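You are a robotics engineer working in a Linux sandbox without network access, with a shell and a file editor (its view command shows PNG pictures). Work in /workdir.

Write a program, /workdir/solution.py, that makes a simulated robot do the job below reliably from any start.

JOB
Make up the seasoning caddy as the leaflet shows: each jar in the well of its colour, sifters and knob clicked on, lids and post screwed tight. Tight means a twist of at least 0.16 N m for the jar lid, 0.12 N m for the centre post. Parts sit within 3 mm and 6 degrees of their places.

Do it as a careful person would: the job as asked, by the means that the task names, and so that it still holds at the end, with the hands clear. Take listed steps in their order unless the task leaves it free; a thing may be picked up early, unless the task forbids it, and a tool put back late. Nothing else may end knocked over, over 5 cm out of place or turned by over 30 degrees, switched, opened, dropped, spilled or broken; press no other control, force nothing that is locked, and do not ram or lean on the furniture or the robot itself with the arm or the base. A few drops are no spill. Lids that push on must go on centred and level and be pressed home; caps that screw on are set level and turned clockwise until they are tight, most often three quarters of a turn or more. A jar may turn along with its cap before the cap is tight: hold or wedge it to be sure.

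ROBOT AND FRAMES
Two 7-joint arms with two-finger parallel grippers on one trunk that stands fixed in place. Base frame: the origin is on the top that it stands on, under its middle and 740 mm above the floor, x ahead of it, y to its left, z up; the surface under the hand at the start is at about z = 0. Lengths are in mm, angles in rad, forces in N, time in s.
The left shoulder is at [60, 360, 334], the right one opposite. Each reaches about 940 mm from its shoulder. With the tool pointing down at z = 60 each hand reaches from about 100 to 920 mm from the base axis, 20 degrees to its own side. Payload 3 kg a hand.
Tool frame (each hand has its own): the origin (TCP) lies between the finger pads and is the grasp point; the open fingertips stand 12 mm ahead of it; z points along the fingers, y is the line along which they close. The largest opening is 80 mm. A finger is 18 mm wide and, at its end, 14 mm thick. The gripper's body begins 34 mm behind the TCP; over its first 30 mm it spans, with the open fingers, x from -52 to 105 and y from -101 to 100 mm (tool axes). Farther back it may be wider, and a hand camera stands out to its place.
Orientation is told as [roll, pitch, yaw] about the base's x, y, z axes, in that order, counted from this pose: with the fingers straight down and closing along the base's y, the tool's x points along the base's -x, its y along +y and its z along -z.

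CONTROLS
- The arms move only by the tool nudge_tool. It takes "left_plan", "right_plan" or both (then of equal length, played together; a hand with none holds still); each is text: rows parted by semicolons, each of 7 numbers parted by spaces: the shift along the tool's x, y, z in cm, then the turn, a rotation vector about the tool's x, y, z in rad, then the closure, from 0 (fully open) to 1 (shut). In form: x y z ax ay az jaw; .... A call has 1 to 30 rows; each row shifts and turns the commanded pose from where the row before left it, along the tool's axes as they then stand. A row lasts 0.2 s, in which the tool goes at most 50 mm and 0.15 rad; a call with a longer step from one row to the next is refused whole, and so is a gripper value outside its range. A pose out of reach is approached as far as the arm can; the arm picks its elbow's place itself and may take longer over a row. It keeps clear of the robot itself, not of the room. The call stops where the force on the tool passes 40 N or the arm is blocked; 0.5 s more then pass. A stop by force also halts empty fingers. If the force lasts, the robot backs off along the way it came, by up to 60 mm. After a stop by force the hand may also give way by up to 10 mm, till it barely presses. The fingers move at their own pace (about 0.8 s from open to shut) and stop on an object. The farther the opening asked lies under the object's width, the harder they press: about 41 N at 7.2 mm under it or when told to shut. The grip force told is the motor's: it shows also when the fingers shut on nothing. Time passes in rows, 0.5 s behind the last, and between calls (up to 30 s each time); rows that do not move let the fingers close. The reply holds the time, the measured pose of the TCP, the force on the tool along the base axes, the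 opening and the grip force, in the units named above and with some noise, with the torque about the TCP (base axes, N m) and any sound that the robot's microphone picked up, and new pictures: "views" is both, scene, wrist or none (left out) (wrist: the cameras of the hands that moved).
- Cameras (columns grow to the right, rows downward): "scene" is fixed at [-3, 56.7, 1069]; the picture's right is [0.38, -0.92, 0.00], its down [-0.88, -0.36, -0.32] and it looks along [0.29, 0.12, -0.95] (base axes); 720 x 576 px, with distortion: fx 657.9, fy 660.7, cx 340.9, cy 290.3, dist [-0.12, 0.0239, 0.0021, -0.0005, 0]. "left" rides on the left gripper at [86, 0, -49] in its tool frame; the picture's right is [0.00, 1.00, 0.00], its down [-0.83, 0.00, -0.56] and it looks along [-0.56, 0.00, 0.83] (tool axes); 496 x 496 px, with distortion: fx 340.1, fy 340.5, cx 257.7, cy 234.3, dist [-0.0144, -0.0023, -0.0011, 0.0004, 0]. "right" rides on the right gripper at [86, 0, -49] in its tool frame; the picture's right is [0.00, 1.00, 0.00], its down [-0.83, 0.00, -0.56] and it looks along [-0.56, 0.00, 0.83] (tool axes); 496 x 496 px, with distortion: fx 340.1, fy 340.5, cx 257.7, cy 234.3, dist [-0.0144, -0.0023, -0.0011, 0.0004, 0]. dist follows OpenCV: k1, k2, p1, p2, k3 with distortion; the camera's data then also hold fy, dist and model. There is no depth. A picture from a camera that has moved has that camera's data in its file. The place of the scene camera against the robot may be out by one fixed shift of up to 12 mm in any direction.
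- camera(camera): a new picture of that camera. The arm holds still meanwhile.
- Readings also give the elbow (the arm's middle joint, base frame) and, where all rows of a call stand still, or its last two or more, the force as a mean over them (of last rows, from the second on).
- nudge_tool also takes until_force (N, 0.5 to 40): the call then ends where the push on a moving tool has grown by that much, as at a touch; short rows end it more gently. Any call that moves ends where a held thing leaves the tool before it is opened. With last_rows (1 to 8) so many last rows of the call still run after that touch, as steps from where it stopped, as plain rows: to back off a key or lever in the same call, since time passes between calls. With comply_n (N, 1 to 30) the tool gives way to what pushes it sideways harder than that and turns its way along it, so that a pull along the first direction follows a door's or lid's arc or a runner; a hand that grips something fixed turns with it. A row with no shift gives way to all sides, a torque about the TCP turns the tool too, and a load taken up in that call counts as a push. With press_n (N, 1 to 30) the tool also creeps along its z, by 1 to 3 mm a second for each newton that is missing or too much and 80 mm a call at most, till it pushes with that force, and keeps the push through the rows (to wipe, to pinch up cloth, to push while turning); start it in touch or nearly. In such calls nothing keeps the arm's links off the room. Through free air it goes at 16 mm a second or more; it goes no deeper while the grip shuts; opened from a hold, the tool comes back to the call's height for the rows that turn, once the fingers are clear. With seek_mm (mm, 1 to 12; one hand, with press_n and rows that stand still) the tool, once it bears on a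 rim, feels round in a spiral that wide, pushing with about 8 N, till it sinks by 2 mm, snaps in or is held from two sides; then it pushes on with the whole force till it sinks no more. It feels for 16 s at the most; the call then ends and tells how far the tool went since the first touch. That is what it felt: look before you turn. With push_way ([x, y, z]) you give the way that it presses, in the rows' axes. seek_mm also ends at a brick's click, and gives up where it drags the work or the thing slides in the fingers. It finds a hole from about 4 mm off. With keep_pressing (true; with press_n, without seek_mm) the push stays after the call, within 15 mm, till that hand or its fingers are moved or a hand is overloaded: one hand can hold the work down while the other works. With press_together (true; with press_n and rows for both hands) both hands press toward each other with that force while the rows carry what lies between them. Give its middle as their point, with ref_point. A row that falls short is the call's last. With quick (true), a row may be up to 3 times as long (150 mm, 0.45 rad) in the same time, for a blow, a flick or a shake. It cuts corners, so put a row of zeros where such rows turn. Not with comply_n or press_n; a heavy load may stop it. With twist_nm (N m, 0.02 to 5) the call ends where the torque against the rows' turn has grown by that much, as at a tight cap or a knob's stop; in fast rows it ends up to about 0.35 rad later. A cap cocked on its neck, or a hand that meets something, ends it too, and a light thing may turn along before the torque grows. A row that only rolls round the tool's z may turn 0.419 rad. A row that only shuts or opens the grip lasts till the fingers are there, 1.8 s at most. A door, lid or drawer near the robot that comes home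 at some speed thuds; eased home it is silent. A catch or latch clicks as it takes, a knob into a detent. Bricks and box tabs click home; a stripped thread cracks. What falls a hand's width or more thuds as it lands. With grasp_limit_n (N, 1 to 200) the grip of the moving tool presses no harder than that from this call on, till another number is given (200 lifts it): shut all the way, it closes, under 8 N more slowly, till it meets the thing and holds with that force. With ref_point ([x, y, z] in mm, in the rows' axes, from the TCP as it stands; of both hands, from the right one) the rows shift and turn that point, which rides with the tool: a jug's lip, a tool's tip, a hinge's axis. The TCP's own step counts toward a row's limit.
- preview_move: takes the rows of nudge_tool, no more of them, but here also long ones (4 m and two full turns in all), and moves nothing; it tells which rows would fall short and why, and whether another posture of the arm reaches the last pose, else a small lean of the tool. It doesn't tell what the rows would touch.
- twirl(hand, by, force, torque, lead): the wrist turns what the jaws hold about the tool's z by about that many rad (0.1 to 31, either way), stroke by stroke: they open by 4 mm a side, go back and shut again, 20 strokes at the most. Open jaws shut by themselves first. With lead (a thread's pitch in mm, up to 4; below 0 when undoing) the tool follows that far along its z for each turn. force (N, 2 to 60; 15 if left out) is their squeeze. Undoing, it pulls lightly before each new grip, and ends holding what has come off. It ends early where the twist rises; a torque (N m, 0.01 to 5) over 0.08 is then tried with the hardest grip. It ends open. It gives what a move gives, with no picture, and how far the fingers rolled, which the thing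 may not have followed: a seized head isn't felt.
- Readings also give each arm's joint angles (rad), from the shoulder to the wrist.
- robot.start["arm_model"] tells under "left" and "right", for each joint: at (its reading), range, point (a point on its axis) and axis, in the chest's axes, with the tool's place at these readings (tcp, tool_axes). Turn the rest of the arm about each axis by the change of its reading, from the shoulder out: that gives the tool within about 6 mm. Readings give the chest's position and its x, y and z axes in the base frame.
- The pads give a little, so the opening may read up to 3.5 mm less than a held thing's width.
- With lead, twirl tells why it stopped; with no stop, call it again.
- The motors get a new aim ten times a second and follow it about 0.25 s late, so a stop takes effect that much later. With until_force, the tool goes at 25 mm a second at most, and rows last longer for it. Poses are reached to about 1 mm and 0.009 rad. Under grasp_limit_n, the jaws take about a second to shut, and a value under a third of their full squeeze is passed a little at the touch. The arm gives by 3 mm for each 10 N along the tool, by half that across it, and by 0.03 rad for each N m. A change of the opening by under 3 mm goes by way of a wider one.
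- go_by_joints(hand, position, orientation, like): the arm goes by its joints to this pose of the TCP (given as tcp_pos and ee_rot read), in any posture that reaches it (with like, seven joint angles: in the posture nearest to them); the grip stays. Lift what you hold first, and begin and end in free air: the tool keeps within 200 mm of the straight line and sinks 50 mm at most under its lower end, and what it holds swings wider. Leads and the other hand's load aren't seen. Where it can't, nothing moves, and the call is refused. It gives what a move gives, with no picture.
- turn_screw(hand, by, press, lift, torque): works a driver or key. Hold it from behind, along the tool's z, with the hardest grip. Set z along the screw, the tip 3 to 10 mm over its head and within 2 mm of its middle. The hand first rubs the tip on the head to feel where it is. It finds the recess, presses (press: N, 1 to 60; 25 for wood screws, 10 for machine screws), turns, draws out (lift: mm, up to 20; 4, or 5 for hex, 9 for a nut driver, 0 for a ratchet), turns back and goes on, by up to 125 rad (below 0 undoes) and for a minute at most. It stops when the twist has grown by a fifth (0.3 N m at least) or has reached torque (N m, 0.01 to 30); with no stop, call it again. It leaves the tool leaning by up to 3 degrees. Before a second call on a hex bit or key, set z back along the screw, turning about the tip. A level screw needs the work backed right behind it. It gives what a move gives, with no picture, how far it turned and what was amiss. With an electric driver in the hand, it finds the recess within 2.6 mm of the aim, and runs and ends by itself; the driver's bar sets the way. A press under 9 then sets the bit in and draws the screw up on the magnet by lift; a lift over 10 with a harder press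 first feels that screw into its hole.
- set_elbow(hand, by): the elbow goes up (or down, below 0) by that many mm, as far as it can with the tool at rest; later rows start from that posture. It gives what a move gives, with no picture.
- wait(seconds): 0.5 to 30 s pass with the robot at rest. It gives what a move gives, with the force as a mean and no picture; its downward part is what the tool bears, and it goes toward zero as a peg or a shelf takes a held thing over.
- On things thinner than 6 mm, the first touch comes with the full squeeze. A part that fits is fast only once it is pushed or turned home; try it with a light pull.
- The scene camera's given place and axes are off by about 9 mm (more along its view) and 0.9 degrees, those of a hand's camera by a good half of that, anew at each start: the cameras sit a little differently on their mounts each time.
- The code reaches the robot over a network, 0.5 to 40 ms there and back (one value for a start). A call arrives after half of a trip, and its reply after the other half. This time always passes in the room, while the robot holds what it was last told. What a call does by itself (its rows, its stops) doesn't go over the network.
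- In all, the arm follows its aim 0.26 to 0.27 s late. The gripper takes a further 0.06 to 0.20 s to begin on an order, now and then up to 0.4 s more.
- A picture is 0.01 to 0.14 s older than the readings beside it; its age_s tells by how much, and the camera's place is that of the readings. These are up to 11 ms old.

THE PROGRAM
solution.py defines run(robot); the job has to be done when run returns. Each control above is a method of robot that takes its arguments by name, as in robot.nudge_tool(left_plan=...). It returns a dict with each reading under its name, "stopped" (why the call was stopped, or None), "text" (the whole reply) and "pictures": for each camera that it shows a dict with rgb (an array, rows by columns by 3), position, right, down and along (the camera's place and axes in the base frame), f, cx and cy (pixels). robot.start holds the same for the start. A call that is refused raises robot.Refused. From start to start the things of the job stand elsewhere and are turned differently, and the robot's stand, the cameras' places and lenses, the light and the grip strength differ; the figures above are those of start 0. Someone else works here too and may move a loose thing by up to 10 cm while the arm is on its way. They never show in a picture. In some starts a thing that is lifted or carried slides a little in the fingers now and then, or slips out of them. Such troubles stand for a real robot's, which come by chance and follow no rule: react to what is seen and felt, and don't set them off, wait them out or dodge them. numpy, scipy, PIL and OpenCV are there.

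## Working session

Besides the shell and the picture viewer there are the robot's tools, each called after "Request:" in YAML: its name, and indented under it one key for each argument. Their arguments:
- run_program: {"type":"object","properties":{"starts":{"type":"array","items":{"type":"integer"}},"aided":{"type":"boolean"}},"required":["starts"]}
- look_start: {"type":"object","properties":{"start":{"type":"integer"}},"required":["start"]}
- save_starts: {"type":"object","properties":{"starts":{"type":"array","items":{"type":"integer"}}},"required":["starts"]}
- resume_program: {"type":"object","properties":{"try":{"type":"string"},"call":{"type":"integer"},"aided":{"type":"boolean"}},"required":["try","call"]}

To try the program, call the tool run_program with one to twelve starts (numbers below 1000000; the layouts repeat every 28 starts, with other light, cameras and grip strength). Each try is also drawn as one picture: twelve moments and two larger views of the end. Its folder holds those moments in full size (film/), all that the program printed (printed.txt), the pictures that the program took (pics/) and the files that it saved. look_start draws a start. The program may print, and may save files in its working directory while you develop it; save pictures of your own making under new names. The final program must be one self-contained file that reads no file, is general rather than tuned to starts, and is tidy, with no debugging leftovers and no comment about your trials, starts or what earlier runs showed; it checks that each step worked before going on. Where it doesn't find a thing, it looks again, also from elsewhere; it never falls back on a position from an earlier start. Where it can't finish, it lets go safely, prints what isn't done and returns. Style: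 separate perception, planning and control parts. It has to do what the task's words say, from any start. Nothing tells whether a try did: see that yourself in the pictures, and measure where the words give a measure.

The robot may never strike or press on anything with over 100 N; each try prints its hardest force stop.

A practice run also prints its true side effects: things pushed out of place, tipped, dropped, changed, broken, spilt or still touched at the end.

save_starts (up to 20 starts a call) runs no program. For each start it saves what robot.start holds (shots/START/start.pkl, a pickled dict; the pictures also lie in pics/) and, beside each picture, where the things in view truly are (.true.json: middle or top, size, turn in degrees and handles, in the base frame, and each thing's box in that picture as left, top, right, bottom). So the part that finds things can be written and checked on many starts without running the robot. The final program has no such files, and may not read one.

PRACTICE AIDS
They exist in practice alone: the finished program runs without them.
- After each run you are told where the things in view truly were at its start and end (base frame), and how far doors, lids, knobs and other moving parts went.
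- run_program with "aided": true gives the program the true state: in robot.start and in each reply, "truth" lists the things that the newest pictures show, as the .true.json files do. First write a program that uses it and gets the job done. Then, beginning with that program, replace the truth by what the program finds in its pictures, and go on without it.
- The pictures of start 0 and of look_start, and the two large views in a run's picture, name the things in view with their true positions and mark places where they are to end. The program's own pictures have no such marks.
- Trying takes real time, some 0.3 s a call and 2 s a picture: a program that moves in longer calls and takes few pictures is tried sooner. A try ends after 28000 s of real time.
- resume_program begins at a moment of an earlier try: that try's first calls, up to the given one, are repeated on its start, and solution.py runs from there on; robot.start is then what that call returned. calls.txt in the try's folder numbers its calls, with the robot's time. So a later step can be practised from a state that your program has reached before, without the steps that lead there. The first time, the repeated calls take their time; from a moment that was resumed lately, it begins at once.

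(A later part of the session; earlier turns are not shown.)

Request:
run_program:
  starts: [215,216,224,225,226,227,228,229,230,231,232,233]
  aided: false

```text
start 215: the program ran to its end; ended at 1284 s after 667 calls; force stops 0; side effects: none; picture: runs/050_start215/film.png
truly, at the start (base frame, mm): caddy base middle [310.0, 10.0, 20.0], turned -90.0 degrees; paprika jar middle [256.0, 213.0, 56.0], turned 61.0 degrees; turmeric jar middle [111.0, 231.0, 48.0], turned -95.0 degrees; oregano jar middle [475.0, 332.0, 22.0], turned -57.0 degrees; garlic jar middle [241.0, 422.0, 56.0], turned -36.0 degrees; sifter middle [118.0, 53.0, 5.0], turned 106.0 degrees; jar lid middle [345.0, -225.0, 19.0], turned -88.0 degrees; sifter middle [50.0, -211.0, 5.0], turned 174.0 degrees; jar lid middle [405.0, -368.0, 19.0], turned -118.0 degrees; sifter middle [521.0, -217.0, 5.0], turned -115.0 degrees; jar lid middle [118.0, -207.0, 11.0], turned -63.0 degrees; sifter middle [236.0, -181.0, 13.0], turned 86.0 degrees; jar lid middle [422.0, -222.0, 18.0], turned -176.0 degrees; sifter middle [414.0, -500.0, 5.0], turned -98.0 degrees; jar lid middle [277.0, -336.0, 19.0], turned 159.0 degrees; centre post middle [220.0, 297.0, 77.0], turned -150.0 degrees
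truly, at the end (base frame, mm): caddy base middle [310.0, 9.0, 20.0], turned -93.0 degrees; paprika jar middle [238.0, 12.0, 58.0], turned -6.0 degrees; turmeric jar middle [285.0, -58.0, 58.0], turned -114.0 degrees; oregano jar middle [366.0, -36.0, 58.0], turned 49.0 degrees; garlic jar middle [370.0, 49.0, 58.0], turned -149.0 degrees; pepper jar middle [291.0, 79.0, 58.0], turned 102.0 degrees; jar lid middle [366.0, -36.0, 100.0], turned 164.0 degrees; jar lid middle [370.0, 49.0, 100.0], turned -136.0 degrees; jar lid middle [291.0, 79.0, 100.0], turned -73.0 degrees; sifter middle [285.0, -58.0, 103.0], turned 78.0 degrees; jar lid middle [285.0, -58.0, 100.0], turned 143.0 degrees; jar lid middle [238.0, 12.0, 100.0], turned 101.0 degrees; centre post middle [310.0, 9.0, 97.0], turned -135.0 degrees; carrying knob middle [310.0, 9.0, 169.0], turned -76.0 degrees
lacking {}
Setback: the fingers met something on their way to the green jar
Setback: the fingers met something on their way to the green jar
Setback: the fingers met something on their way to the green jar
Setback: the green jar lies otherwise than it seemed from afar
Setback: the purple jar is not where it was
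Setback: the purple jar is not where it was
Setback: the fingers met something on their way to the sifter
Setback: the lid lies otherwise than it seemed from afar
The caddy is made up.
t 1283.6 calls 667 cpu 134

start 216: the program ran to its end; ended at 1120 s after 615 calls; force stops 0; side effects: none; picture: runs/050_start216/film.png
truly, at the start (base frame, mm): caddy base middle [328.0, -81.0, 20.0], turned -90.0 degrees; paprika jar middle [254.0, 256.0, 56.0], turned -2.0 degrees; turmeric jar middle [414.0, 199.0, 56.0], turned 95.0 degrees; oregano jar middle [143.0, 102.0, 48.0], turned -152.0 degrees; garlic jar middle [150.0, -35.0, 48.0], turned 32.0 degrees; pepper jar middle [253.0, 149.0, 56.0], turned 137.0 degrees; sifter middle [248.0, -508.0, 13.0], turned 69.0 degrees; jar lid middle [149.0, -127.0, 11.0], turned -140.0 degrees; sifter middle [564.0, -333.0, 5.0], turned 82.0 degrees; jar lid middle [430.0, -440.0, 16.0], turned 77.0 degrees; sifter middle [342.0, -456.0, 13.0], turned -85.0 degrees; jar lid middle [327.0, -603.0, 11.0], turned -117.0 degrees; sifter middle [319.0, -384.0, 13.0], turned 154.0 degrees; jar lid middle [210.0, -339.0, 19.0], turned 171.0 degrees; sifter middle [237.0, -257.0, 13.0], turned 15.0 degrees; jar lid middle [244.0, -595.0, 11.0], turned -154.0 degrees
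truly, at the end (base frame, mm): caddy base middle [328.0, -81.0, 20.0], turned -91.0 degrees; paprika jar middle [256.0, -80.0, 58.0], turned 86.0 degrees; turmeric jar middle [305.0, -150.0, 58.0], turned 68.0 degrees; oregano jar middle [386.0, -124.0, 58.0], turned 140.0 degrees; garlic jar middle [387.0, -40.0, 58.0], turned 33.0 degrees; pepper jar middle [306.0, -13.0, 58.0], turned 104.0 degrees; sifter middle [256.0, -80.0, 103.0], turned -101.0 degrees; jar lid middle [256.0, -80.0, 100.0], turned 178.0 degrees; jar lid middle [305.0, -150.0, 100.0], turned 124.0 degrees; jar lid middle [386.0, -124.0, 100.0], turned -133.0 degrees; sifter middle [306.0, -13.0, 103.0], turned -139.0 degrees; jar lid middle [306.0, -13.0, 100.0], turned -153.0 degrees; sifter middle [305.0, -150.0, 103.0], turned 51.0 degrees; jar lid middle [387.0, -40.0, 100.0], turned 21.0 degrees; centre post middle [328.0, -81.0, 97.0], turned -73.0 degrees; carrying knob middle [328.0, -81.0, 168.0], turned 109.0 degrees
lacking {}
Setback: the sifter is not where it was
Setback: the knob is not where it was
The caddy is made up.
t 1120.2 calls 615 cpu 97

start 224: the program ran to its end; ended at 1377 s after 770 calls; force stops 0; side effects: none; picture: runs/050_start224/film.png
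truly, at the start (base frame, mm): caddy base middle [292.0, 302.0, 20.0], turned -90.0 degrees; turmeric jar middle [384.0, 731.0, 56.0], turned 99.0 degrees; oregano jar middle [476.0, 597.0, 22.0], turned 120.0 degrees; garlic jar middle [495.0, 680.0, 48.0], turned -54.0 degrees; pepper jar middle [252.0, 595.0, 56.0], turned -81.0 degrees; sifter middle [133.0, 93.0, 5.0], turned 141.0 degrees; jar lid middle [233.0, 57.0, 19.0], turned -90.0 degrees; sifter middle [262.0, 124.0, 13.0], turned 46.0 degrees; jar lid middle [233.0, -23.0, 19.0], turned -90.0 degrees; sifter middle [539.0, 69.0, 5.0], turned 92.0 degrees; jar lid middle [343.0, -48.0, 19.0], turned 116.0 degrees; sifter middle [393.0, 137.0, 13.0], turned 27.0 degrees; jar lid middle [121.0, -141.0, 11.0], turned 50.0 degrees; sifter middle [346.0, 69.0, 13.0], turned -94.0 degrees; jar lid middle [324.0, -155.0, 16.0], turned -54.0 degrees; centre post middle [309.0, 463.0, 77.0], turned 159.0 degrees
truly, at the end (base frame, mm): caddy base middle [363.0, 308.0, 20.0], turned 174.0 degrees; paprika jar middle [370.0, 380.0, 58.0], turned 171.0 degrees; turmeric jar middle [297.0, 338.0, 58.0], turned -27.0 degrees; oregano jar middle [314.0, 255.0, 58.0], turned 135.0 degrees; garlic jar middle [399.0, 246.0, 58.0], turned -153.0 degrees; pepper jar middle [433.0, 323.0, 58.0], turned -171.0 degrees; jar lid middle [297.0, 338.0, 100.0], turned 92.0 degrees; jar lid middle [399.0, 246.0, 100.0], turned 96.0 degrees; jar lid middle [314.0, 255.0, 100.0], turned 15.0 degrees; jar lid middle [433.0, 323.0, 100.0], turned 98.0 degrees; jar lid middle [370.0, 380.0, 100.0], turned -155.0 degrees; centre post middle [363.0, 308.0, 97.0], turned 134.0 degrees; carrying knob middle [363.0, 308.0, 168.0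], turned 135.0 degrees
lacking {}
Setback: the green jar is not where it was
Setback: the red jar is not where it was
Setback: the red jar has shifted in the fingers
Setback: the red jar lies otherwise than it seemed from afar
Setback: the red jar lies otherwise than it seemed from afar
Setback: the sifter is not where it was
Setback: the knob is not where it was
Setback: there is no way for the right arm
Setback: the knob is not where it was
The caddy is made up.
t 1377.1 calls 770 cpu 120

start 225: the program ran to its end; ended at 1262 s after 688 calls; force stops 0; side effects: none; picture: runs/050_start225/film.png
truly, at the start (base frame, mm): caddy base middle [310.0, 510.0, 20.0], turned -90.0 degrees; paprika jar middle [65.0, 784.0, 48.0], turned 139.0 degrees; turmeric jar middle [500.0, 960.0, 48.0], turned 163.0 degrees; oregano jar middle [252.0, 772.0, 56.0], turned -137.0 degrees; garlic jar middle [90.0, 686.0, 48.0], turned 85.0 degrees; pepper jar middle [213.0, 899.0, 56.0], turned 102.0 degrees; sifter middle [134.0, 524.0, 5.0], turned -81.0 degrees; jar lid middle [223.0, 0.0, 11.0], turned -177.0 degrees; sifter middle [305.0, 47.0, 10.0], turned 131.0 degrees; sifter middle [350.0, 116.0, 13.0], turned 69.0 degrees; jar lid middle [433.0, 123.0, 15.0], turned -54.0 degrees; sifter middle [375.0, 357.0, 13.0], turned -90.0 degrees; jar lid middle [115.0, 223.0, 11.0], turned 73.0 degrees; jar lid middle [243.0, 324.0, 19.0], turned -148.0 degrees; centre post middle [232.0, 664.0, 77.0], turned -174.0 degrees; carrying knob middle [195.0, 963.0, 19.0], turned 78.0 degrees
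truly, at the end (base frame, mm): caddy base middle [350.0, 513.0, 20.0], turned 83.0 degrees; paprika jar middle [422.0, 504.0, 58.0], turned -9.0 degrees; turmeric jar middle [381.0, 578.0, 58.0], turned 62.0 degrees; oregano jar middle [298.0, 562.0, 58.0], turned -46.0 degrees; garlic jar middle [287.0, 478.0, 58.0], turned -154.0 degrees; pepper jar middle [364.0, 442.0, 58.0], turned 8.0 degrees; jar lid middle [298.0, 562.0, 100.0], turned 3.0 degrees; jar lid middle [287.0, 478.0, 100.0], turned 33.0 degrees; jar lid middle [422.0, 504.0, 100.0], turned -96.0 degrees; jar lid middle [381.0, 578.0, 100.0], turned -47.0 degrees; jar lid middle [364.0, 442.0, 100.0], turned -153.0 degrees; centre post middle [350.0, 513.0, 97.0], turned 138.0 degrees; carrying knob middle [350.0, 513.0, 168.0], turned -98.0 degrees
lacking {}
Setback: the blue jar is not where it was
Setback: the sifter is not where it was
Setback: the lid is not where it was
Setback: the knob lies otherwise than it seemed from afar
The caddy is made up.
t 1262.0 calls 688 cpu 118

start 226: the program ran to its end; ended at 1203 s after 648 calls; force stops 0; side effects: none; picture: runs/050_start226/film.png
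truly, at the start (base frame, mm): caddy base middle [310.0, 210.0, 20.0], turned -90.0 degrees; paprika jar middle [115.0, 226.0, 48.0], turned -168.0 degrees; turmeric jar middle [389.0, 623.0, 56.0], turned -30.0 degrees; pepper jar middle [423.0, 509.0, 56.0], turned -2.0 degrees; sifter middle [153.0, 22.0, 5.0], turned -16.0 degrees; jar lid middle [283.0, -304.0, 11.0], turned 28.0 degrees; sifter middle [236.0, 2.0, 13.0], turned -149.0 degrees; jar lid middle [222.0, -75.0, 19.0], turned -177.0 degrees; sifter middle [111.0, -81.0, 5.0], turned -168.0 degrees; jar lid middle [296.0, -171.0, 19.0], turned -87.0 degrees; sifter middle [413.0, -185.0, 13.0], turned -130.0 degrees; jar lid middle [134.0, -259.0, 11.0], turned -175.0 degrees; sifter middle [41.0, -130.0, 5.0], turned 78.0 degrees; jar lid middle [381.0, 11.0, 19.0], turned 24.0 degrees; centre post middle [320.0, 647.0, 77.0], turned -164.0 degrees; carrying knob middle [342.0, 468.0, 23.0], turned -104.0 degrees
truly, at the end (base frame, mm): caddy base middle [310.0, 211.0, 20.0], turned -90.0 degrees; paprika jar middle [238.0, 211.0, 58.0], turned 177.0 degrees; turmeric jar middle [288.0, 142.0, 58.0], turned -21.0 degrees; oregano jar middle [368.0, 168.0, 58.0], turned -129.0 degrees; garlic jar middle [368.0, 253.0, 58.0], turned -147.0 degrees; pepper jar middle [288.0, 279.0, 58.0], turned 15.0 degrees; jar lid middle [288.0, 142.0, 100.0], turned -176.0 degrees; jar lid middle [368.0, 168.0, 100.0], turned 82.0 degrees; jar lid middle [368.0, 253.0, 100.0], turned 161.0 degrees; jar lid middle [288.0, 279.0, 100.0], turned 176.0 degrees; jar lid middle [238.0, 211.0, 100.0], turned -80.0 degrees; centre post middle [310.0, 211.0, 97.0], turned 79.0 degrees; carrying knob middle [310.0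, 211.0, 168.0], turned -154.0 degrees
lacking {}
Setback: the left arm did not arrive: stopped (left hand): the held thing left the tool; the commanded pose is now the measured one
Setback: the green jar is not where it was
Setback: the sifter is not where it was
Setback: the knob is not where it was
The caddy is made up.
t 1203.2 calls 648 cpu 118

start 227: the program ran to its end; ended at 1227 s after 665 calls; force stops 0; side effects: none; picture: runs/050_start227/film.png
truly, at the start (base frame, mm): caddy base middle [310.0, 410.0, 20.0], turned -90.0 degrees; paprika jar middle [128.0, 682.0, 48.0], turned 179.0 degrees; turmeric jar middle [416.0, 828.0, 56.0], turned -161.0 degrees; oregano jar middle [475.0, 763.0, 22.0], turned 97.0 degrees; garlic jar middle [145.0, 589.0, 48.0], turned 56.0 degrees; pepper jar middle [318.0, 703.0, 56.0], turned -55.0 degrees; sifter middle [226.0, 186.0, 13.0], turned 35.0 degrees; jar lid middle [286.0, -98.0, 11.0], turned 58.0 degrees; sifter middle [105.0, 237.0, 5.0], turned 60.0 degrees; jar lid middle [432.0, 131.0, 15.0], turned -174.0 degrees; sifter middle [142.0, 40.0, 5.0], turned 148.0 degrees; jar lid middle [351.0, -7.0, 19.0], turned -111.0 degrees; sifter middle [421.0, 35.0, 12.0], turned 26.0 degrees; jar lid middle [121.0, 124.0, 11.0], turned -25.0 degrees; sifter middle [246.0, 75.0, 13.0], turned -66.0 degrees; jar lid middle [211.0, -38.0, 16.0], turned 175.0 degrees
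truly, at the end (base frame, mm): caddy base middle [370.0, 405.0, 20.0], turned -162.0 degrees; paprika jar middle [348.0, 474.0, 58.0], turned -165.0 degrees; turmeric jar middle [298.0, 406.0, 58.0], turned -3.0 degrees; oregano jar middle [348.0, 337.0, 58.0], turned -111.0 degrees; garlic jar middle [428.0, 363.0, 58.0], turned -39.0 degrees; pepper jar middle [429.0, 447.0, 58.0], turned -147.0 degrees; jar lid middle [429.0, 447.0, 100.0], turned -172.0 degrees; jar lid middle [428.0, 363.0, 100.0], turned -144.0 degrees; jar lid middle [348.0, 474.0, 100.0], turned -105.0 degrees; jar lid middle [348.0, 337.0, 100.0], turned -23.0 degrees; jar lid middle [298.0, 406.0, 100.0], turned 121.0 degrees; centre post middle [370.0, 405.0, 97.0], turned -160.0 degrees; carrying knob middle [370.0, 405.0, 168.0], turned -70.0 degrees
lacking {}
Setback: the sifter is not where it was
The caddy is made up.
t 1227.4 calls 665 cpu 116

start 228: the program ran to its end; ended at 1288 s after 687 calls; force stops 0; side effects: none; picture: runs/050_start228/film.png
truly, at the start (base frame, mm): caddy base middle [260.0, 460.0, 20.0], turned -90.0 degrees; paprika jar middle [269.0, 886.0, 56.0], turned 70.0 degrees; turmeric jar middle [238.0, 632.0, 56.0], turned 114.0 degrees; oregano jar middle [475.0, 798.0, 48.0], turned 112.0 degrees; garlic jar middle [265.0, 734.0, 56.0], turned -125.0 degrees; pepper jar middle [111.0, 642.0, 48.0], turned 177.0 degrees; sifter middle [81.0, 496.0, 5.0], turned -140.0 degrees; jar lid middle [-27.0, 223.0, 11.0], turned -16.0 degrees; sifter middle [270.0, 3.0, 11.0], turned 154.0 degrees; jar lid middle [329.0, 229.0, 19.0], turned 179.0 degrees; sifter middle [101.0, 208.0, 5.0], turned -177.0 degrees; jar lid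 middle [18.0, 100.0, 11.0], turned -158.0 degrees; sifter middle [458.0, 139.0, 5.0], turned -163.0 degrees; jar lid middle [146.0, -54.0, 11.0], turned -2.0 degrees; sifter middle [304.0, 96.0, 13.0], turned -99.0 degrees; jar lid middle [513.0, 215.0, 11.0], turned 0.0 degrees
truly, at the end (base frame, mm): caddy base middle [310.0, 474.0, 20.0], turned 35.0 degrees; paprika jar middle [352.0, 414.0, 58.0], turned -58.0 degrees; turmeric jar middle [379.0, 495.0, 58.0], turned 14.0 degrees; oregano jar middle [312.0, 546.0, 58.0], turned 86.0 degrees; garlic jar middle [242.0, 497.0, 58.0], turned -22.0 degrees; pepper jar middle [267.0, 416.0, 58.0], turned -40.0 degrees; jar lid middle [312.0, 546.0, 100.0], turned 55.0 degrees; jar lid middle [379.0, 495.0, 100.0], turned 12.0 degrees; jar lid middle [352.0, 414.0, 100.0], turned -159.0 degrees; jar lid middle [242.0, 497.0, 100.0], turned -123.0 degrees; jar lid middle [267.0, 416.0, 100.0], turned -97.0 degrees; centre post middle [310.0, 474.0, 97.0], turned 138.0 degrees; carrying knob middle [310.0, 474.0, 168.0], turned 95.0 degrees
lacking {}
The caddy is made up.
t 1288.3 calls 687 cpu 115

start 229: the program ran to its end; ended at 4513 s after 1680 calls; force stops 0; side effects: none; picture: runs/050_start229/film.png
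truly, at the start (base frame, mm): caddy base middle [292.0, 308.0, 20.0], turned -88.0 degrees; paprika jar middle [100.0, 591.0, 48.0], turned -137.0 degrees; turmeric jar middle [413.0, 633.0, 56.0], turned 57.0 degrees; oregano jar middle [503.0, 705.0, 22.0], turned -78.0 degrees; garlic jar middle [147.0, 753.0, 48.0], turned 140.0 degrees; pepper jar middle [346.0, 503.0, 56.0], turned -118.0 degrees; sifter middle [198.0, -119.0, 11.0], turned 24.0 degrees; jar lid middle [387.0, -35.0, 19.0], turned -163.0 degrees; sifter middle [404.0, -121.0, 13.0], turned 103.0 degrees; jar lid middle [192.0, -203.0, 11.0], turned 23.0 degrees; sifter middle [220.0, -32.0, 13.0], turned -8.0 degrees; jar lid middle [311.0, 39.0, 19.0], turned 115.0 degrees; sifter middle [395.0, -202.0, 5.0], turned 97.0 degrees; jar lid middle [403.0, 128.0, 19.0], turned 135.0 degrees; centre post middle [292.0, 724.0, 77.0], turned 66.0 degrees; seasoning caddy leaflet middle [599.0, 228.0, 133.0], turned -98.0 degrees
truly, at the end (base frame, mm): caddy base middle [357.0, 307.0, 20.0], turned -114.0 degrees; paprika jar middle [291.0, 336.0, 58.0], turned 66.0 degrees; turmeric jar middle [308.0, 254.0, 58.0], turned 45.0 degrees; oregano jar middle [392.0, 245.0, 58.0], turned 117.0 degrees; garlic jar middle [427.0, 322.0, 58.0], turned 9.0 degrees; pepper jar middle [364.0, 378.0, 58.0], turned -6.0 degrees; sifter middle [364.0, 378.0, 103.0], turned -60.0 degrees; jar lid middle [308.0, 254.0, 100.0], turned 148.0 degrees; jar lid middle [192.0, -203.0, 11.0], turned 23.0 degrees; jar lid middle [427.0, 322.0, 100.0], turned 178.0 degrees; sifter middle [291.0, 336.0, 103.0], turned 76.0 degrees; jar lid middle [392.0, 245.0, 100.0], turned 42.0 degrees; centre post middle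 [292.0, 724.0, 77.0], turned 66.0 degrees; carrying knob middle [224.0, 827.0, 15.0], turned 121.0 degrees
lacking {}
Setback: the blue jar is not where it was
Setback: the blue jar is not where it was
Setback: a sifter is nowhere to be seen
Setback: a sifter is nowhere to be seen
Setback: a sifter is nowhere to be seen
Setback: a sifter is nowhere to be seen
Setback: a sifter is nowhere to be seen
Setback: a sifter is nowhere to be seen
Setback: a sifter is nowhere to be seen
Setback: a sifter is nowhere to be seen
Setback: a sifter is nowhere to be seen
Setback: a sifter is nowhere to be seen
Setback: a sifter is nowhere to be seen
Setback: a sifter is nowhere to be seen
Setback: a sifter is nowhere to be seen
Setback: a sifter is nowhere to be seen
Setback: a sifter is nowhere to be seen
Setback: a sifter is nowhere to be seen
Setback: a sifter is nowhere to be seen
Setback: a sifter is nowhere to be seen
Setback: a sifter is nowhere to be seen
Setback: a sifter is nowhere to be seen
Setback: a sifter is nowhere to be seen
Stopped: the sifter step was given up
Not fitted: 1 x post, 1 x knob, 2 x lid, 1 x sifter
t 4513.3 calls 1680 cpu 2469

start 230: the program ran to its end; ended at 1298 s after 697 calls; force stops 0; side effects: none; picture: runs/050_start230/film.png
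truly, at the start (base frame, mm): caddy base middle [310.0, -90.0, 20.0], turned -90.0 degrees; paprika jar middle [407.0, 323.0, 56.0], turned -31.0 degrees; turmeric jar middle [501.0, 163.0, 48.0], turned 26.0 degrees; oregano jar middle [264.0, 449.0, 48.0], turned -64.0 degrees; garlic jar middle [100.0, 1.0, 48.0], turned 54.0 degrees; pepper jar middle [150.0, 74.0, 22.0], turned -103.0 degrees; sifter middle [281.0, -253.0, 13.0], turned 129.0 degrees; jar lid middle [215.0, -383.0, 19.0], turned 43.0 degrees; sifter middle [320.0, 71.0, 13.0], turned -135.0 degrees; sifter middle [317.0, -355.0, 13.0], turned -20.0 degrees; jar lid middle [146.0, -255.0, 11.0], turned 106.0 degrees; sifter middle [301.0, -439.0, 13.0], turned -172.0 degrees; sifter middle [423.0, -460.0, 11.0], turned 91.0 degrees; jar lid middle [393.0, -335.0, 19.0], turned -40.0 degrees; centre post middle [258.0, 61.0, 77.0], turned 20.0 degrees; carrying knob middle [218.0, 197.0, 23.0], turned -44.0 degrees
truly, at the end (base frame, mm): caddy base middle [310.0, -90.0, 20.0], turned -90.0 degrees; paprika jar middle [238.0, -89.0, 58.0], turned -94.0 degrees; turmeric jar middle [288.0, -158.0, 58.0], turned -112.0 degrees; oregano jar middle [368.0, -133.0, 58.0], turned -39.0 degrees; garlic jar middle [369.0, -48.0, 58.0], turned 33.0 degrees; pepper jar middle [289.0, -21.0, 58.0], turned -76.0 degrees; jar lid middle [238.0, -89.0, 100.0], turned 39.0 degrees; jar lid middle [368.0, -133.0, 100.0], turned -104.0 degrees; jar lid middle [288.0, -158.0, 100.0], turned 35.0 degrees; jar lid middle [369.0, -48.0, 100.0], turned -173.0 degrees; jar lid middle [289.0, -21.0, 100.0], turned -73.0 degrees; centre post middle [310.0, -90.0, 97.0], turned -7.0 degrees; carrying knob middle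 [310.0, -90.0, 168.0], turned -48.0 degrees
lacking {}
Setback: the blue jar is not where it was
Setback: the purple jar is not where it was
Setback: the sifter lies otherwise than it seemed from afar
Setback: the knob is not where it was
The caddy is made up.
t 1298.3 calls 697 cpu 144

start 231: the program ran to its end; ended at 1253 s after 671 calls; force stops 0; side effects: none; picture: runs/050_start231/film.png
truly, at the start (base frame, mm): caddy base middle [294.0, 503.0, 20.0], turned -91.0 degrees; paprika jar middle [76.0, 796.0, 48.0], turned -139.0 degrees; turmeric jar middle [172.0, 1001.0, 48.0], turned -97.0 degrees; oregano jar middle [123.0, 570.0, 48.0], turned 10.0 degrees; garlic jar middle [89.0, 674.0, 48.0], turned -138.0 degrees; pepper jar middle [397.0, 834.0, 56.0], turned 111.0 degrees; sifter middle [230.0, 104.0, 13.0], turned -167.0 degrees; jar lid middle [233.0, 232.0, 19.0], turned -33.0 degrees; sifter middle [514.0, 260.0, 5.0], turned 158.0 degrees; jar lid middle [421.0, 168.0, 18.0], turned -132.0 degrees; sifter middle [85.0, 467.0, 5.0], turned 149.0 degrees; jar lid middle [380.0, 69.0, 19.0], turned -21.0 degrees; sifter middle [21.0, 137.0, 5.0], turned -171.0 degrees; jar lid middle [324.0, 331.0, 19.0], turned -65.0 degrees; sifter middle [139.0, 189.0, 5.0], turned 131.0 degrees; jar lid middle [291.0, 6.0, 11.0], turned 67.0 degrees
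truly, at the end (base frame, mm): caddy base middle [368.0, 506.0, 20.0], turned -56.0 degrees; paprika jar middle [309.0, 465.0, 58.0], turned -59.0 degrees; turmeric jar middle [388.0, 436.0, 58.0], turned -77.0 degrees; oregano jar middle [440.0, 503.0, 58.0], turned -94.0 degrees; garlic jar middle [393.0, 573.0, 58.0], turned -113.0 degrees; pepper jar middle [312.0, 550.0, 58.0], turned 139.0 degrees; jar lid middle [312.0, 550.0, 100.0], turned -23.0 degrees; jar lid middle [393.0, 573.0, 100.0], turned 163.0 degrees; jar lid middle [388.0, 436.0, 100.0], turned -132.0 degrees; jar lid middle [309.0, 465.0, 100.0], turned -67.0 degrees; jar lid middle [440.0, 503.0, 100.0], turned 93.0 degrees; centre post middle [368.0, 506.0, 97.0], turned 162.0 degrees; carrying knob middle [368.0, 506.0, 168.0], turned -94.0 degrees
lacking {}
Setback: the sifter is not where it was
The caddy is made up.
t 1253.5 calls 671 cpu 112

start 232: the program ran to its end; ended at 1139 s after 606 calls; force stops 0; side effects: none; picture: runs/050_start232/film.png
truly, at the start (base frame, mm): caddy base middle [304.0, 106.0, 20.0], turned -90.0 degrees; paprika jar middle [309.0, 267.0, 56.0], turned 166.0 degrees; oregano jar middle [90.0, 53.0, 48.0], turned -21.0 degrees; garlic jar middle [250.0, 346.0, 56.0], turned 105.0 degrees; pepper jar middle [168.0, 249.0, 48.0], turned 32.0 degrees; sifter middle [219.0, -382.0, 5.0], turned 154.0 degrees; jar lid middle [380.0, -166.0, 19.0], turned -107.0 degrees; sifter middle [412.0, -261.0, 13.0], turned 50.0 degrees; jar lid middle [399.0, -331.0, 19.0], turned -100.0 degrees; sifter middle [409.0, -44.0, 13.0], turned -81.0 degrees; jar lid middle [322.0, -292.0, 19.0], turned -64.0 degrees; sifter middle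 [466.0, -158.0, 5.0], turned 160.0 degrees; jar lid middle [222.0, -225.0, 19.0], turned -133.0 degrees; sifter middle [139.0, -145.0, 5.0], turned 12.0 degrees; jar lid middle [22.0, -139.0, 11.0], turned 110.0 degrees; centre post middle [415.0, 517.0, 77.0], turned -108.0 degrees
truly, at the end (base frame, mm): caddy base middle [304.0, 106.0, 20.0], turned -90.0 degrees; paprika jar middle [232.0, 107.0, 58.0], turned 176.0 degrees; turmeric jar middle [281.0, 38.0, 58.0], turned -22.0 degrees; oregano jar middle [362.0, 63.0, 58.0], turned -40.0 degrees; garlic jar middle [363.0, 148.0, 58.0], turned -147.0 degrees; pepper jar middle [282.0, 175.0, 58.0], turned 104.0 degrees; jar lid middle [362.0, 63.0, 100.0], turned -161.0 degrees; jar lid middle [363.0, 148.0, 100.0], turned -64.0 degrees; jar lid middle [232.0, 107.0, 100.0], turned -87.0 degrees; jar lid middle [281.0, 38.0, 100.0], turned 172.0 degrees; jar lid middle [282.0, 175.0, 100.0], turned -173.0 degrees; centre post middle [304.0, 106.0, 97.0], turned -133.0 degrees; carrying knob middle [304.0, 106.0, 168.0], turned -100.0 degrees
lacking {}
Setback: the green jar is not where it was
Setback: the yellow jar is not where it was
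Setback: the knob lies otherwise than it seemed from afar
The caddy is made up.
t 1138.9 calls 606 cpu 119

start 233: the program ran to its end; ended at 1109 s after 604 calls; force stops 0; side effects: none; picture: runs/050_start233/film.png
truly, at the start (base frame, mm): caddy base middle [310.0, 210.0, 20.0], turned -90.0 degrees; paprika jar middle [401.0, 469.0, 56.0], turned 71.0 degrees; turmeric jar middle [318.0, 614.0, 56.0], turned 123.0 degrees; oregano jar middle [106.0, 121.0, 48.0], turned -100.0 degrees; garlic jar middle [266.0, 712.0, 48.0], turned -43.0 degrees; pepper jar middle [326.0, 514.0, 56.0], turned -179.0 degrees; sifter middle [286.0, -289.0, 5.0], turned -112.0 degrees; jar lid middle [568.0, -52.0, 11.0], turned -50.0 degrees; sifter middle [325.0, -20.0, 13.0], turned 136.0 degrees; jar lid middle [265.0, -193.0, 19.0], turned 174.0 degrees; sifter middle [416.0, 27.0, 13.0], turned -91.0 degrees; jar lid middle [300.0, -113.0, 19.0], turned -71.0 degrees; sifter middle [67.0, -121.0, 5.0], turned -74.0 degrees; jar lid middle [218.0, 7.0, 19.0], turned -115.0 degrees; sifter middle [68.0, -187.0, 5.0], turned 74.0 degrees; jar lid middle [362.0, -234.0, 19.0], turned -14.0 degrees
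truly, at the end (base frame, mm): caddy base middle [310.0, 210.0, 20.0], turned -90.0 degrees; paprika jar middle [238.0, 211.0, 58.0], turned -93.0 degrees; turmeric jar middle [288.0, 142.0, 58.0], turned -21.0 degrees; oregano jar middle [368.0, 168.0, 58.0], turned -129.0 degrees; garlic jar middle [368.0, 252.0, 58.0], turned -147.0 degrees; pepper jar middle [288.0, 279.0, 58.0], turned 105.0 degrees; jar lid middle [368.0, 252.0, 100.0], turned -118.0 degrees; jar lid middle [288.0, 279.0, 100.0], turned 156.0 degrees; jar lid middle [238.0, 211.0, 100.0], turned 149.0 degrees; jar lid middle [288.0, 142.0, 100.0], turned 137.0 degrees; jar lid middle [368.0, 168.0, 100.0], turned -129.0 degrees; centre post middle [310.0, 210.0, 97.0], turned -102.0 degrees; carrying knob middle [310.0, 210.0, 168.0], turned 94.0 degrees
lacking {}
Setback: the knob is not where it was
The caddy is made up.
t 1109.4 calls 604 cpu 97
```

```bash
cd /workdir && cp final_049.py solution.py && grep -n -v "^  #" runs/050_start229/log.txt | cut -c1-220 | awk 'NR>95' | head -90; cat src/s2e_scene.py
```

```text
399:MOVE sifter left from [244.  -80.   12.3] to seat [364.2 378.   99. ] cost 4.6
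408:CONFIRM sifter True grades [0.46, 0.73, 0.3, 0.54] moved [ 0.4 -4.5  0. ] at [244.4 -84.5  12.3] 
412:HELD sifter support [0.87] best 0.87 change [ 0.  -0.1 -0.2 -0.   0.3 -0. ] given  seen 
417:HELD sifter support [0.83] best 0.83 change [-2.6 -0.   1.   0.   4.8  0. ] given  seen 
418:CONFIRM blue jar True grades [0.39] moved [ 0.1  0.7 -0. ] at [364.3 378.7  57.6] 
421:LOWERED to [ 0.5 -0.3 -0.9]
424:ADVANCE lid at call 322
425:MOVE lid left from [403.3 128.   18.3] to seat [391.9 244.   88.9] cost 2.8
430:CONFIRM lid True grades [0.74, 0.7, 0.14, 0.68, 0.39, 0.3, 0.2, 0.38, 0.58, 0.15, 0.01, 0.56] moved [-0.  -0.5  0. ] at [403.3 127.6  18.3] 
434:HELD lid support [0.75] best 0.75 change [ 0.7  0.  -0.3  0.2  0.4 -0. ] given  seen 
439:HELD lid support [0.79] best 0.79 change [-0.1 -0.   0.1 -0.1  0.1  0. ] given  seen 
440:CONFIRM sifter True grades [0.59] moved [ 0.2 -0.7  0. ] at [392.1 243.3 103.2] 
443:LOWERED to [0.2 0.1 0.4]
445:STROKE lid False turned 1.70
451:STROKE lid False turned 4.60
457:STROKE lid False turned 6.85
459:STROKE lid False turned 7.30
465:STROKE lid False turned 7.74
467:STROKE lid True turned 7.92
470:ADVANCE lid at call 355
471:MOVE lid left from [310.9  39.1  18.3] to seat [426.6 321.7  89. ] cost 2.9
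475:CONFIRM lid True grades [0.66, 0.61, 0.27, 0.33, 0.62, 0.6] moved [ 0.  -0.  -0.1] at [311.   39.1  18.2] 
479:HELD lid support [0.72] best 0.72 change [ 0.3  0.  -0.9 -0.2  0.6 -0. ] given  seen 
485:HELD lid support [0.76] best 0.76 change [-0.3 -0.   0.2 -0.2 -0.1 -0. ] given  seen 
486:CONFIRM sifter True grades [0.39] moved [0.5 1.7 0. ] at [427.1 323.4 103.3] 
490:LOWERED to [-0.3 -1.3  0.6]
492:STROKE lid False turned 2.90
494:STROKE lid False turned 4.80
500:STROKE lid False turned 6.86
502:STROKE lid False turned 7.31
508:STROKE lid False turned 7.75
510:STROKE lid True turned 7.93
513:ADVANCE lid at call 385
514:MOVE lid right from [386.9 -35.   18.3] to seat [309.2 251.7  88.9] cost 3.7
522:CONFIRM lid True grades [0.65, 0.64, 0.03, 0.59, 0.29, 0.29, 0.18, 0.28, 0.69, -0.04, -0.07, 0.68] moved [ 0.  -0.1  0. ] at [387.  -35.1  18.3] 
526:HELD lid support [0.76] best 0.76 change [ 0.3  0.1 -0.3 -0.2  0.6  0. ] given  seen 
531:HELD lid support [0.75] best 0.75 change [-0.1 -0.   0.1 -0.  -0.1  0. ] given  seen 
532:CONFIRM sifter True grades [0.53] moved [-0.8  1.6  0. ] at [308.4 253.3 103.2] 
535:LOWERED to [0.2 0.1 0.4]
537:STROKE lid False turned 1.30
543:STROKE lid False turned 4.21
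545:STROKE lid False turned 4.81
551:STROKE lid False turned 6.85
553:STROKE lid False turned 7.30
555:STROKE lid False turned 7.74
557:STROKE lid True turned 7.87
560:ADVANCE lid at call 418
568:CONFIRM sifter False grades [-0.79] moved [0. 0. 0.] at [364.3 378.7 103.2] 
569:RECOVER the blue jar is not where it was
581:ADVANCE jar at call 436
587:FIND blue jar [[438.0, 468.0, 28.0]]
588:ADVANCE jar at call 441
589:MOVE blue jar left from [438.1 468.   27.7] to table [380. 600.   8.] cost 15.4
595:CONFIRM blue jar True grades [0.38, 0.4, 0.41, 0.13, 0.14, 0.22, 0.22, 0.02, 0.18] moved [1.2 0.6 2.1] at [439.3 468.6  29.8] 
599:HELD blue jar support [0.26] best 0.26 change [-0.6  0.6  0.3  0.6 -0.4 -0.1] given  seen 
604:HELD blue jar support [0.31] best 0.36 change [-0.8 -0.4  1.5 -0.6  3.2 -0. ] given  seen 
607:LOWERED to [ 0.2 -0.   4.1]
610:ADVANCE jar at call 457
611:MOVE blue jar left from [380.  600.   55.7] to seat [364.4 378.4  10. ] cost 3.7
614:CONFIRM blue jar False grades [0.15, 0.1] moved [0. 0. 0.] at [380.  600.   55.7] 
615:RECOVER the blue jar is not where it was
616:ADVANCE jar at call 459
621:FIND blue jar [[381.0, 598.0, 56.0]]
622:ADVANCE jar at call 463
623:MOVE blue jar left from [380.9 598.4  55.6] to seat [364.4 378.4  10. ] cost 3.5
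626:CONFIRM blue jar True grades [0.28, 0.22, 0.29, 0.24] moved [ 0.6  0.1 -0.1] at [381.4 598.4  55.5] 
630:HELD blue jar support [0.53] best 0.53 change [ 0.  -0.1  0.2 -0.  -0.5  0. ] given  seen 
635:HELD blue jar support [0.62] best 0.62 change [-0.2 -0.   0.1 -0.  -0.  -0. ] given  seen 
636:CONFIRM caddy True grades [0.37, 0.5] moved [-0.1  0.1  0. ] at [356.6 306.9  20. ] 
639:LOWERED to [0.  0.3 0. ]
642:ADVANCE sifter at call 476
647:FIND sifter []
651:FIND sifter []
654:FIND sifter []
681:FIND sifter []
710:FIND sifter []
711:RECOVER a sifter is nowhere to be seen
712:ADVANCE sifter at call 539
742:FIND sifter []
771:FIND sifter []
772:RECOVER a sifter is nowhere to be seen
773:ADVANCE sifter at call 596
803:FIND sifter []
832:FIND sifter []
833:RECOVER a sifter is nowhere to be seen
834:ADVANCE sifter at call 653
864:FIND sifter []
893:FIND sifter []
894:RECOVER a sifter is nowhere to be seen
895:ADVANCE sifter at call 710


# ======================================================================================================
# Perception: all that is known of the scene
# ======================================================================================================

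NEAR_WALLS = np.array([700.0, 540.0])       # back and left: counted as walls till more table is seen
IN_FINGERS = np.diag([2.5, 0.3, 2.5, 0.015, 0.08, 0.015])


class Scene:
    """The table, the parts and the other things on it."""

    def __init__(self, robot_balls, rng):
        self.rng, self.table, self.parts = rng, TableMap(), []
        taken = (robot_balls[:, :2] + robot_balls[:, 3:]).max(0) + 20
        self.near_walls = np.maximum(NEAR_WALLS, taken)
        self.walls = np.r_[self.near_walls, 0]
        self.floor = self.table.heights()
        self.leaflets = self.clutter = np.zeros((0, 3))

    @property
    def caddy(self):
        return next((part for part in self.parts if part.name == "caddy"), None)

    def lacking(self, name):
        return NEEDED[name] - sum(part.name == name for part in self.parts)

    def loose(self, name):
        return [part for part in self.parts if part.name == name and not part.base]

    def open_seats(self, kind):
        return [seat for seat in seats_for(kind, self.parts)
                if not any(part.name == seat.name and part.base is seat.base for part in self.parts)]

    def pile(self, part):
        """A part and all that is mounted on it, from the bottom up."""
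        return sorted((other for other in self.parts if part in other.stack()), key=lambda other: len(other.stack()))

    def slack_parts(self):
        return [part for part in self.parts if part.slack]

    def points(self, without=()):
        """Points on everything that stands on the table."""
        return np.concatenate([self.leaflets, self.clutter] + [p.cloud() for p in self.parts if p not in without])

    def sights(self, views, without=()):
        balls = np.concatenate([np.zeros((0, 4))] + [part.balls() for part in self.parts if part not in without])
        return [(view, view.depth_with(balls)) for view in views]

    def over_caddy(self, points, inset=0.0):
        return length(points[..., :2] - self.caddy.pose[:2, 3]) < self.caddy.shape.half_width - inset

    def floors_near(self, point, reach=32):
        """The heights on which a loose part may stand about here, the likeliest first."""
        if self.over_caddy(point):
            return np.array([CADDY_TOP] if self.over_caddy(point, 60) else [CADDY_TOP, WELL_FLOOR])
        return np.unique(self.table.lookup(self.floor, point[:2] + reach * grid([-1, 0, 1], [-1, 0, 1])))

    def free_spots(self, without=()):
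        """Middles of level, empty patches of the table, and how far the nearest thing is from each."""
        (back, left, right), cells, patch = self.table.extent(), self.table.cells[:, :2], np.ones((11, 11))
        seen = ndimage.binary_erosion(ndimage.binary_closing(self.table.floors() >= 0, patch), patch)
        level = ndimage.minimum_filter(self.floor, 11) == ndimage.maximum_filter(self.floor, 11)
        inside = ((cells > [100, right + 100]) & (cells < [back - 130, left - 130])).all(1)
        spots = np.c_[cells, self.floor.ravel()][(seen & level).ravel() & inside]
        return spots, cKDTree(np.r_[self.points(without), STAND][:, :2]).query(spots[:, :2])[0]

    def move(self, part, pose):
        """Gives a part a new pose; what is mounted on it goes along."""
        motion = pose @ inverse(part.pose)
        for other in self.pile(part):
            other.pose = motion @ other.pose

    def map_table(self, views):
        """Takes the cameras' colour casts, the table's plan and its walls from these views."""
        for cached in (colour_features, background, evidence, floor_shares):
            cached.cache_clear()
        for camera in {view.camera for view in views}:
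            own = [view for view in views if view.camera is camera]
            camera.cast = colour_cast(own)
            camera.dazzled = np.mean([burnt_out(view.rgb).any(2).mean() for view in own]) > 0.3
        self.table = TableMap()
        for view in views:
            self.table.add(view, view.fixed_depth)
        self.walls = np.maximum(np.r_[self.near_walls, -np.inf], self.table.extent())
        self.floor = self.table.heights()

    def map_leaflets(self, views):
        poses = find_leaflets(views, self.table.extent(), self.rng)
        self.leaflets = np.concatenate([np.zeros((0, 3))] + [leaflet_points(pose) for pose in poses])
        for view in views:
            view.fixed_depth = view.depth_with(balls_at(self.leaflets, 8))

    def map_clutter(self, views):
        self.clutter = find_clutter(self.sights(views), self.table.extent())
        self._clear_clutter(self.parts)

    def _clear_clutter(self, parts):
        """Forgets the clutter that these parts account for."""
        for part in parts:
            self.clutter = self.clutter[cKDTree(part.cloud()[:, :2]).query(self.clutter[:, :2])[0] > 24]

    def _cells(self, around, reach):
        back, left, right = self.table.extent()
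        low, high = np.array([-60, right]), np.array([back, left])
        if around is not None:
            low, high = np.maximum(low, around[:2] - reach), np.minimum(high, around[:2] + reach)
        xs, ys = (np.arange(first, max(last, first + 12), 6) for first, last in zip(low, high))
        cells = grid(xs, ys, [0]).reshape(len(xs), -1, 3)
        if self.caddy:
            cells[self.over_caddy(cells, 4), 2] = CADDY_TOP - BOARD / 2
        return cells

    def find_caddy(self, views):
        """Looks for the caddy anywhere in these views; tells whether it is there."""
        sights, best = self.sights(views), (0.0, None)
        for spot in likely_places("caddy", sights, self._cells(None, 0), np.array([300, 0]))[:8]:
            starts = shift(np.r_[spot, 0]) @ rot_z(np.arange(36) * TURN / 36) @ inverse(well_pose("purple"))
            starts[:, 2, 3], near = 0, in_sight(np.r_[spot, 25], sights, 6)
            caddy = Part("caddy", search_caddy(starts, [(SHAPES["caddy"], np.eye(4))], near, self.rng), near)
            best = max(best, (grade(caddy, near, SLIDING, FROM_AFAR), caddy), key=lambda fit: fit[0])
        self.parts += [best[1]] if best[1] else []
        return best[1] is not None

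    def refind_caddy(self, views, reach):
        """Looks for the caddy, with its jars, within `reach` of its last place; tells whether it is there."""
        caddy = self.caddy
        jars = [part for part in self.parts if part.base is caddy and part.kind == "jar"]
        members = [(part.shape, inverse(caddy.pose) @ part.pose) for part in [caddy] + jars]
        steps = np.arange(-reach, reach + 1, 12)
        x, y, yaw = grid(steps, steps, np.linspace(-1, 1, 7) * reach / 200).T
        sights = self.sights(views, self.pile(caddy))
        self.move(caddy, search_caddy(shift(np.c_[x, y, 0 * x]) @ caddy.pose @ rot_z(yaw), members, sights, self.rng))
        caddy.sights = self.sights(views, [caddy])
        fitted = Part("caddy", caddy.pose)
        value = grade(fitted, caddy.sights, SLIDING, FROM_CLOSE)
        self.move(caddy, fitted.pose)
        return value > 0

    def has_room_for(self, part):
        """Whether a loose part can be where it was fitted."""
        on_leaflet = (length(self.leaflets[:, :2] - part.middle[:2]) < 8).any()
        return not (on_leaflet or under_stand(part.middle) or any(overlap(part, other) for other in self.parts))

    def find(self, name, views, around=None, reach=0.0, tumbled=True):
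        """Looks for the lacking loose parts of a name, anywhere or within `reach` of a place.

        The farther from the caddy something lies, the better it has to match to count as a part of its kit.
        """
        sights, fits, lacking = self.sights(views), [], self.lacking(name)
        expected = self.caddy.middle if around is None else around
        for spot in likely_places(name, sights, self._cells(around, reach), expected)[:lacking + 9]:
            if sum(value > 0.5 for value, _ in fits) >= lacking:
                break
            value, part = identify(name, spot, sights, self.floors_near(spot), tumbled, self.rng)
            if part and self.has_room_for(part):
                value -= max(0, length(part.middle - self.caddy.middle) - 620) / 400
                rivals = [fit for fit in fits if overlap(part, fit[1])]
                if all(value > fit[0] for fit in rivals):
                    fits = [fit for fit in fits if fit not in rivals] + [(value, part)]
        found = [part for value, part in sorted(fits, key=lambda fit: -fit[0])[:lacking] if value > 0.15]
        self.parts += found
        self._clear_clutter(found)
        return found

    def confirm(self, part, view):
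        """Whether a close view shows a part about where it is believed to be; if so it refines the pose.

        A loose part has to match the better, the less the view is backed by earlier ones.  A loose cap may
        turn out to be the other way up.
        """
        sights, fixed = self.sights([view], part.stack()[:-1] or [part]), part.base or part is self.caddy
        floors, flipped = self.floors_near(part.middle), part.pose @ shift(UP * part.shape.height) @ rot_x(np.pi)

        def fit(trial, reaches):
            return grade(trial, trial.sights, SLIDING, reaches) if fixed else settle(trial, floors, reaches)

        trial, rival = (Part(part.name, pose, sights) for pose in (part.pose, flipped))
        value = fit(trial, FROM_CLOSE)
        if part.shape.bore and not fixed and (better := fit(rival, FROM_CLOSE)) > value + 0.03:
            part.pose, trial, value = flipped, rival, better
        ray, offset = unit(part.middle - view.pose[:3, 3]), trial.middle - part.middle
        change = length(offset - ray * (offset @ ray) / 2)          # one view tells distance but poorly
        backed = sum(is_close(earlier, part) for earlier, _ in part.sights) > 1 and change < 5
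        needed = 0 if fixed or backed else 0.5 if change > 3 or part.kind == "knob" else 0.2
        if value < needed - 0.2 * (trial.upturned and part.kind == "sifter"):
            return False
        if part.sights and change < (1.5 if fixed else 5):
            trial.sights = sights + part.sights[:3]
            fit(trial, FROM_AFAR)
        if not part.shape.square and part is not self.caddy:
            trial.pose[:3, :3] = (turned_onto(part.pose[:3, 2], trial.pose[:3, 2]) @ part.pose)[:3, :3]
        part.sights = trial.sights
        self.move(part, trial.pose)
        return True

    def is_gone(self, part, views):
        """Whether all of these views clearly fail to show a mounted part in its place."""
        return all(grade(Part(part.name, part.pose), [sight], SLIDING, FROM_CLOSE) < -0.12
                   for sight in self.sights(views, part.stack()[:-1]))

    def calibrate(self, views, cameras):
        """Refines how the cameras sit, together with the places of the level parts."""
        parts = [part for part in self.parts if part.stands and part.kind in ("caddy", "sifter", "lid")]
        by_camera = [[view for view in views if view.camera is camera] for camera in cameras]
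        for part in parts:
            part.sights = [sight for own in by_camera for sight in in_sight(part.middle, self.sights(own, [part]), 5)]
        for _ in range(2):
            fit_edges({part: part.sights for part in parts}, {part: SLIDING for part in parts}, cameras)
        for part in self.parts:
            if part is not self.caddy:
                part.sights = in_sight(part.middle, self.sights(views, [part]), 5) or part.sights
                settle(part, self.floors_near(part.middle), FROM_AFAR)


def overlap(part, other):
    """Whether two fits claim the same room."""
    return other.shape.contains(place(inverse(other.pose), part.cloud()), 2).mean() > 0.1 or (
        length(part.middle - other.middle) < 20)


def held_pose(name, pose, view, tool, may_have_slid=True):
    """Where a view shows a part that was last held at this pose; both poses are in the tool frame.

    If it isn't clearly there, it may have swung round the pads or slid down between them, right to their tips.
    """
    spread, fits = np.kron(np.eye(2), tool[:3, :3]) @ IN_FINGERS, []
    down = unit(-tool[2, :3] * [1, 0, 1])
    for slide, swing in product(np.arange(0, max(SHAPES[name].height / 3, 21), 4), (0, 0.25, -0.25)):
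        part = Part(name, tool @ rot_y(swing) @ shift(slide * down) @ pose)
        support = fit_edges({part: [(view, view.fixed_depth)]}, {part: spread}, reaches=FROM_CLOSE)[part]
        fits.append((support - 0.15 * bool(fits), inverse(tool) @ part.pose))
        if fits[0][0] > 0.75 or not may_have_slid:
            break
    return max(fits, key=lambda fit: fit[0])[1]
```

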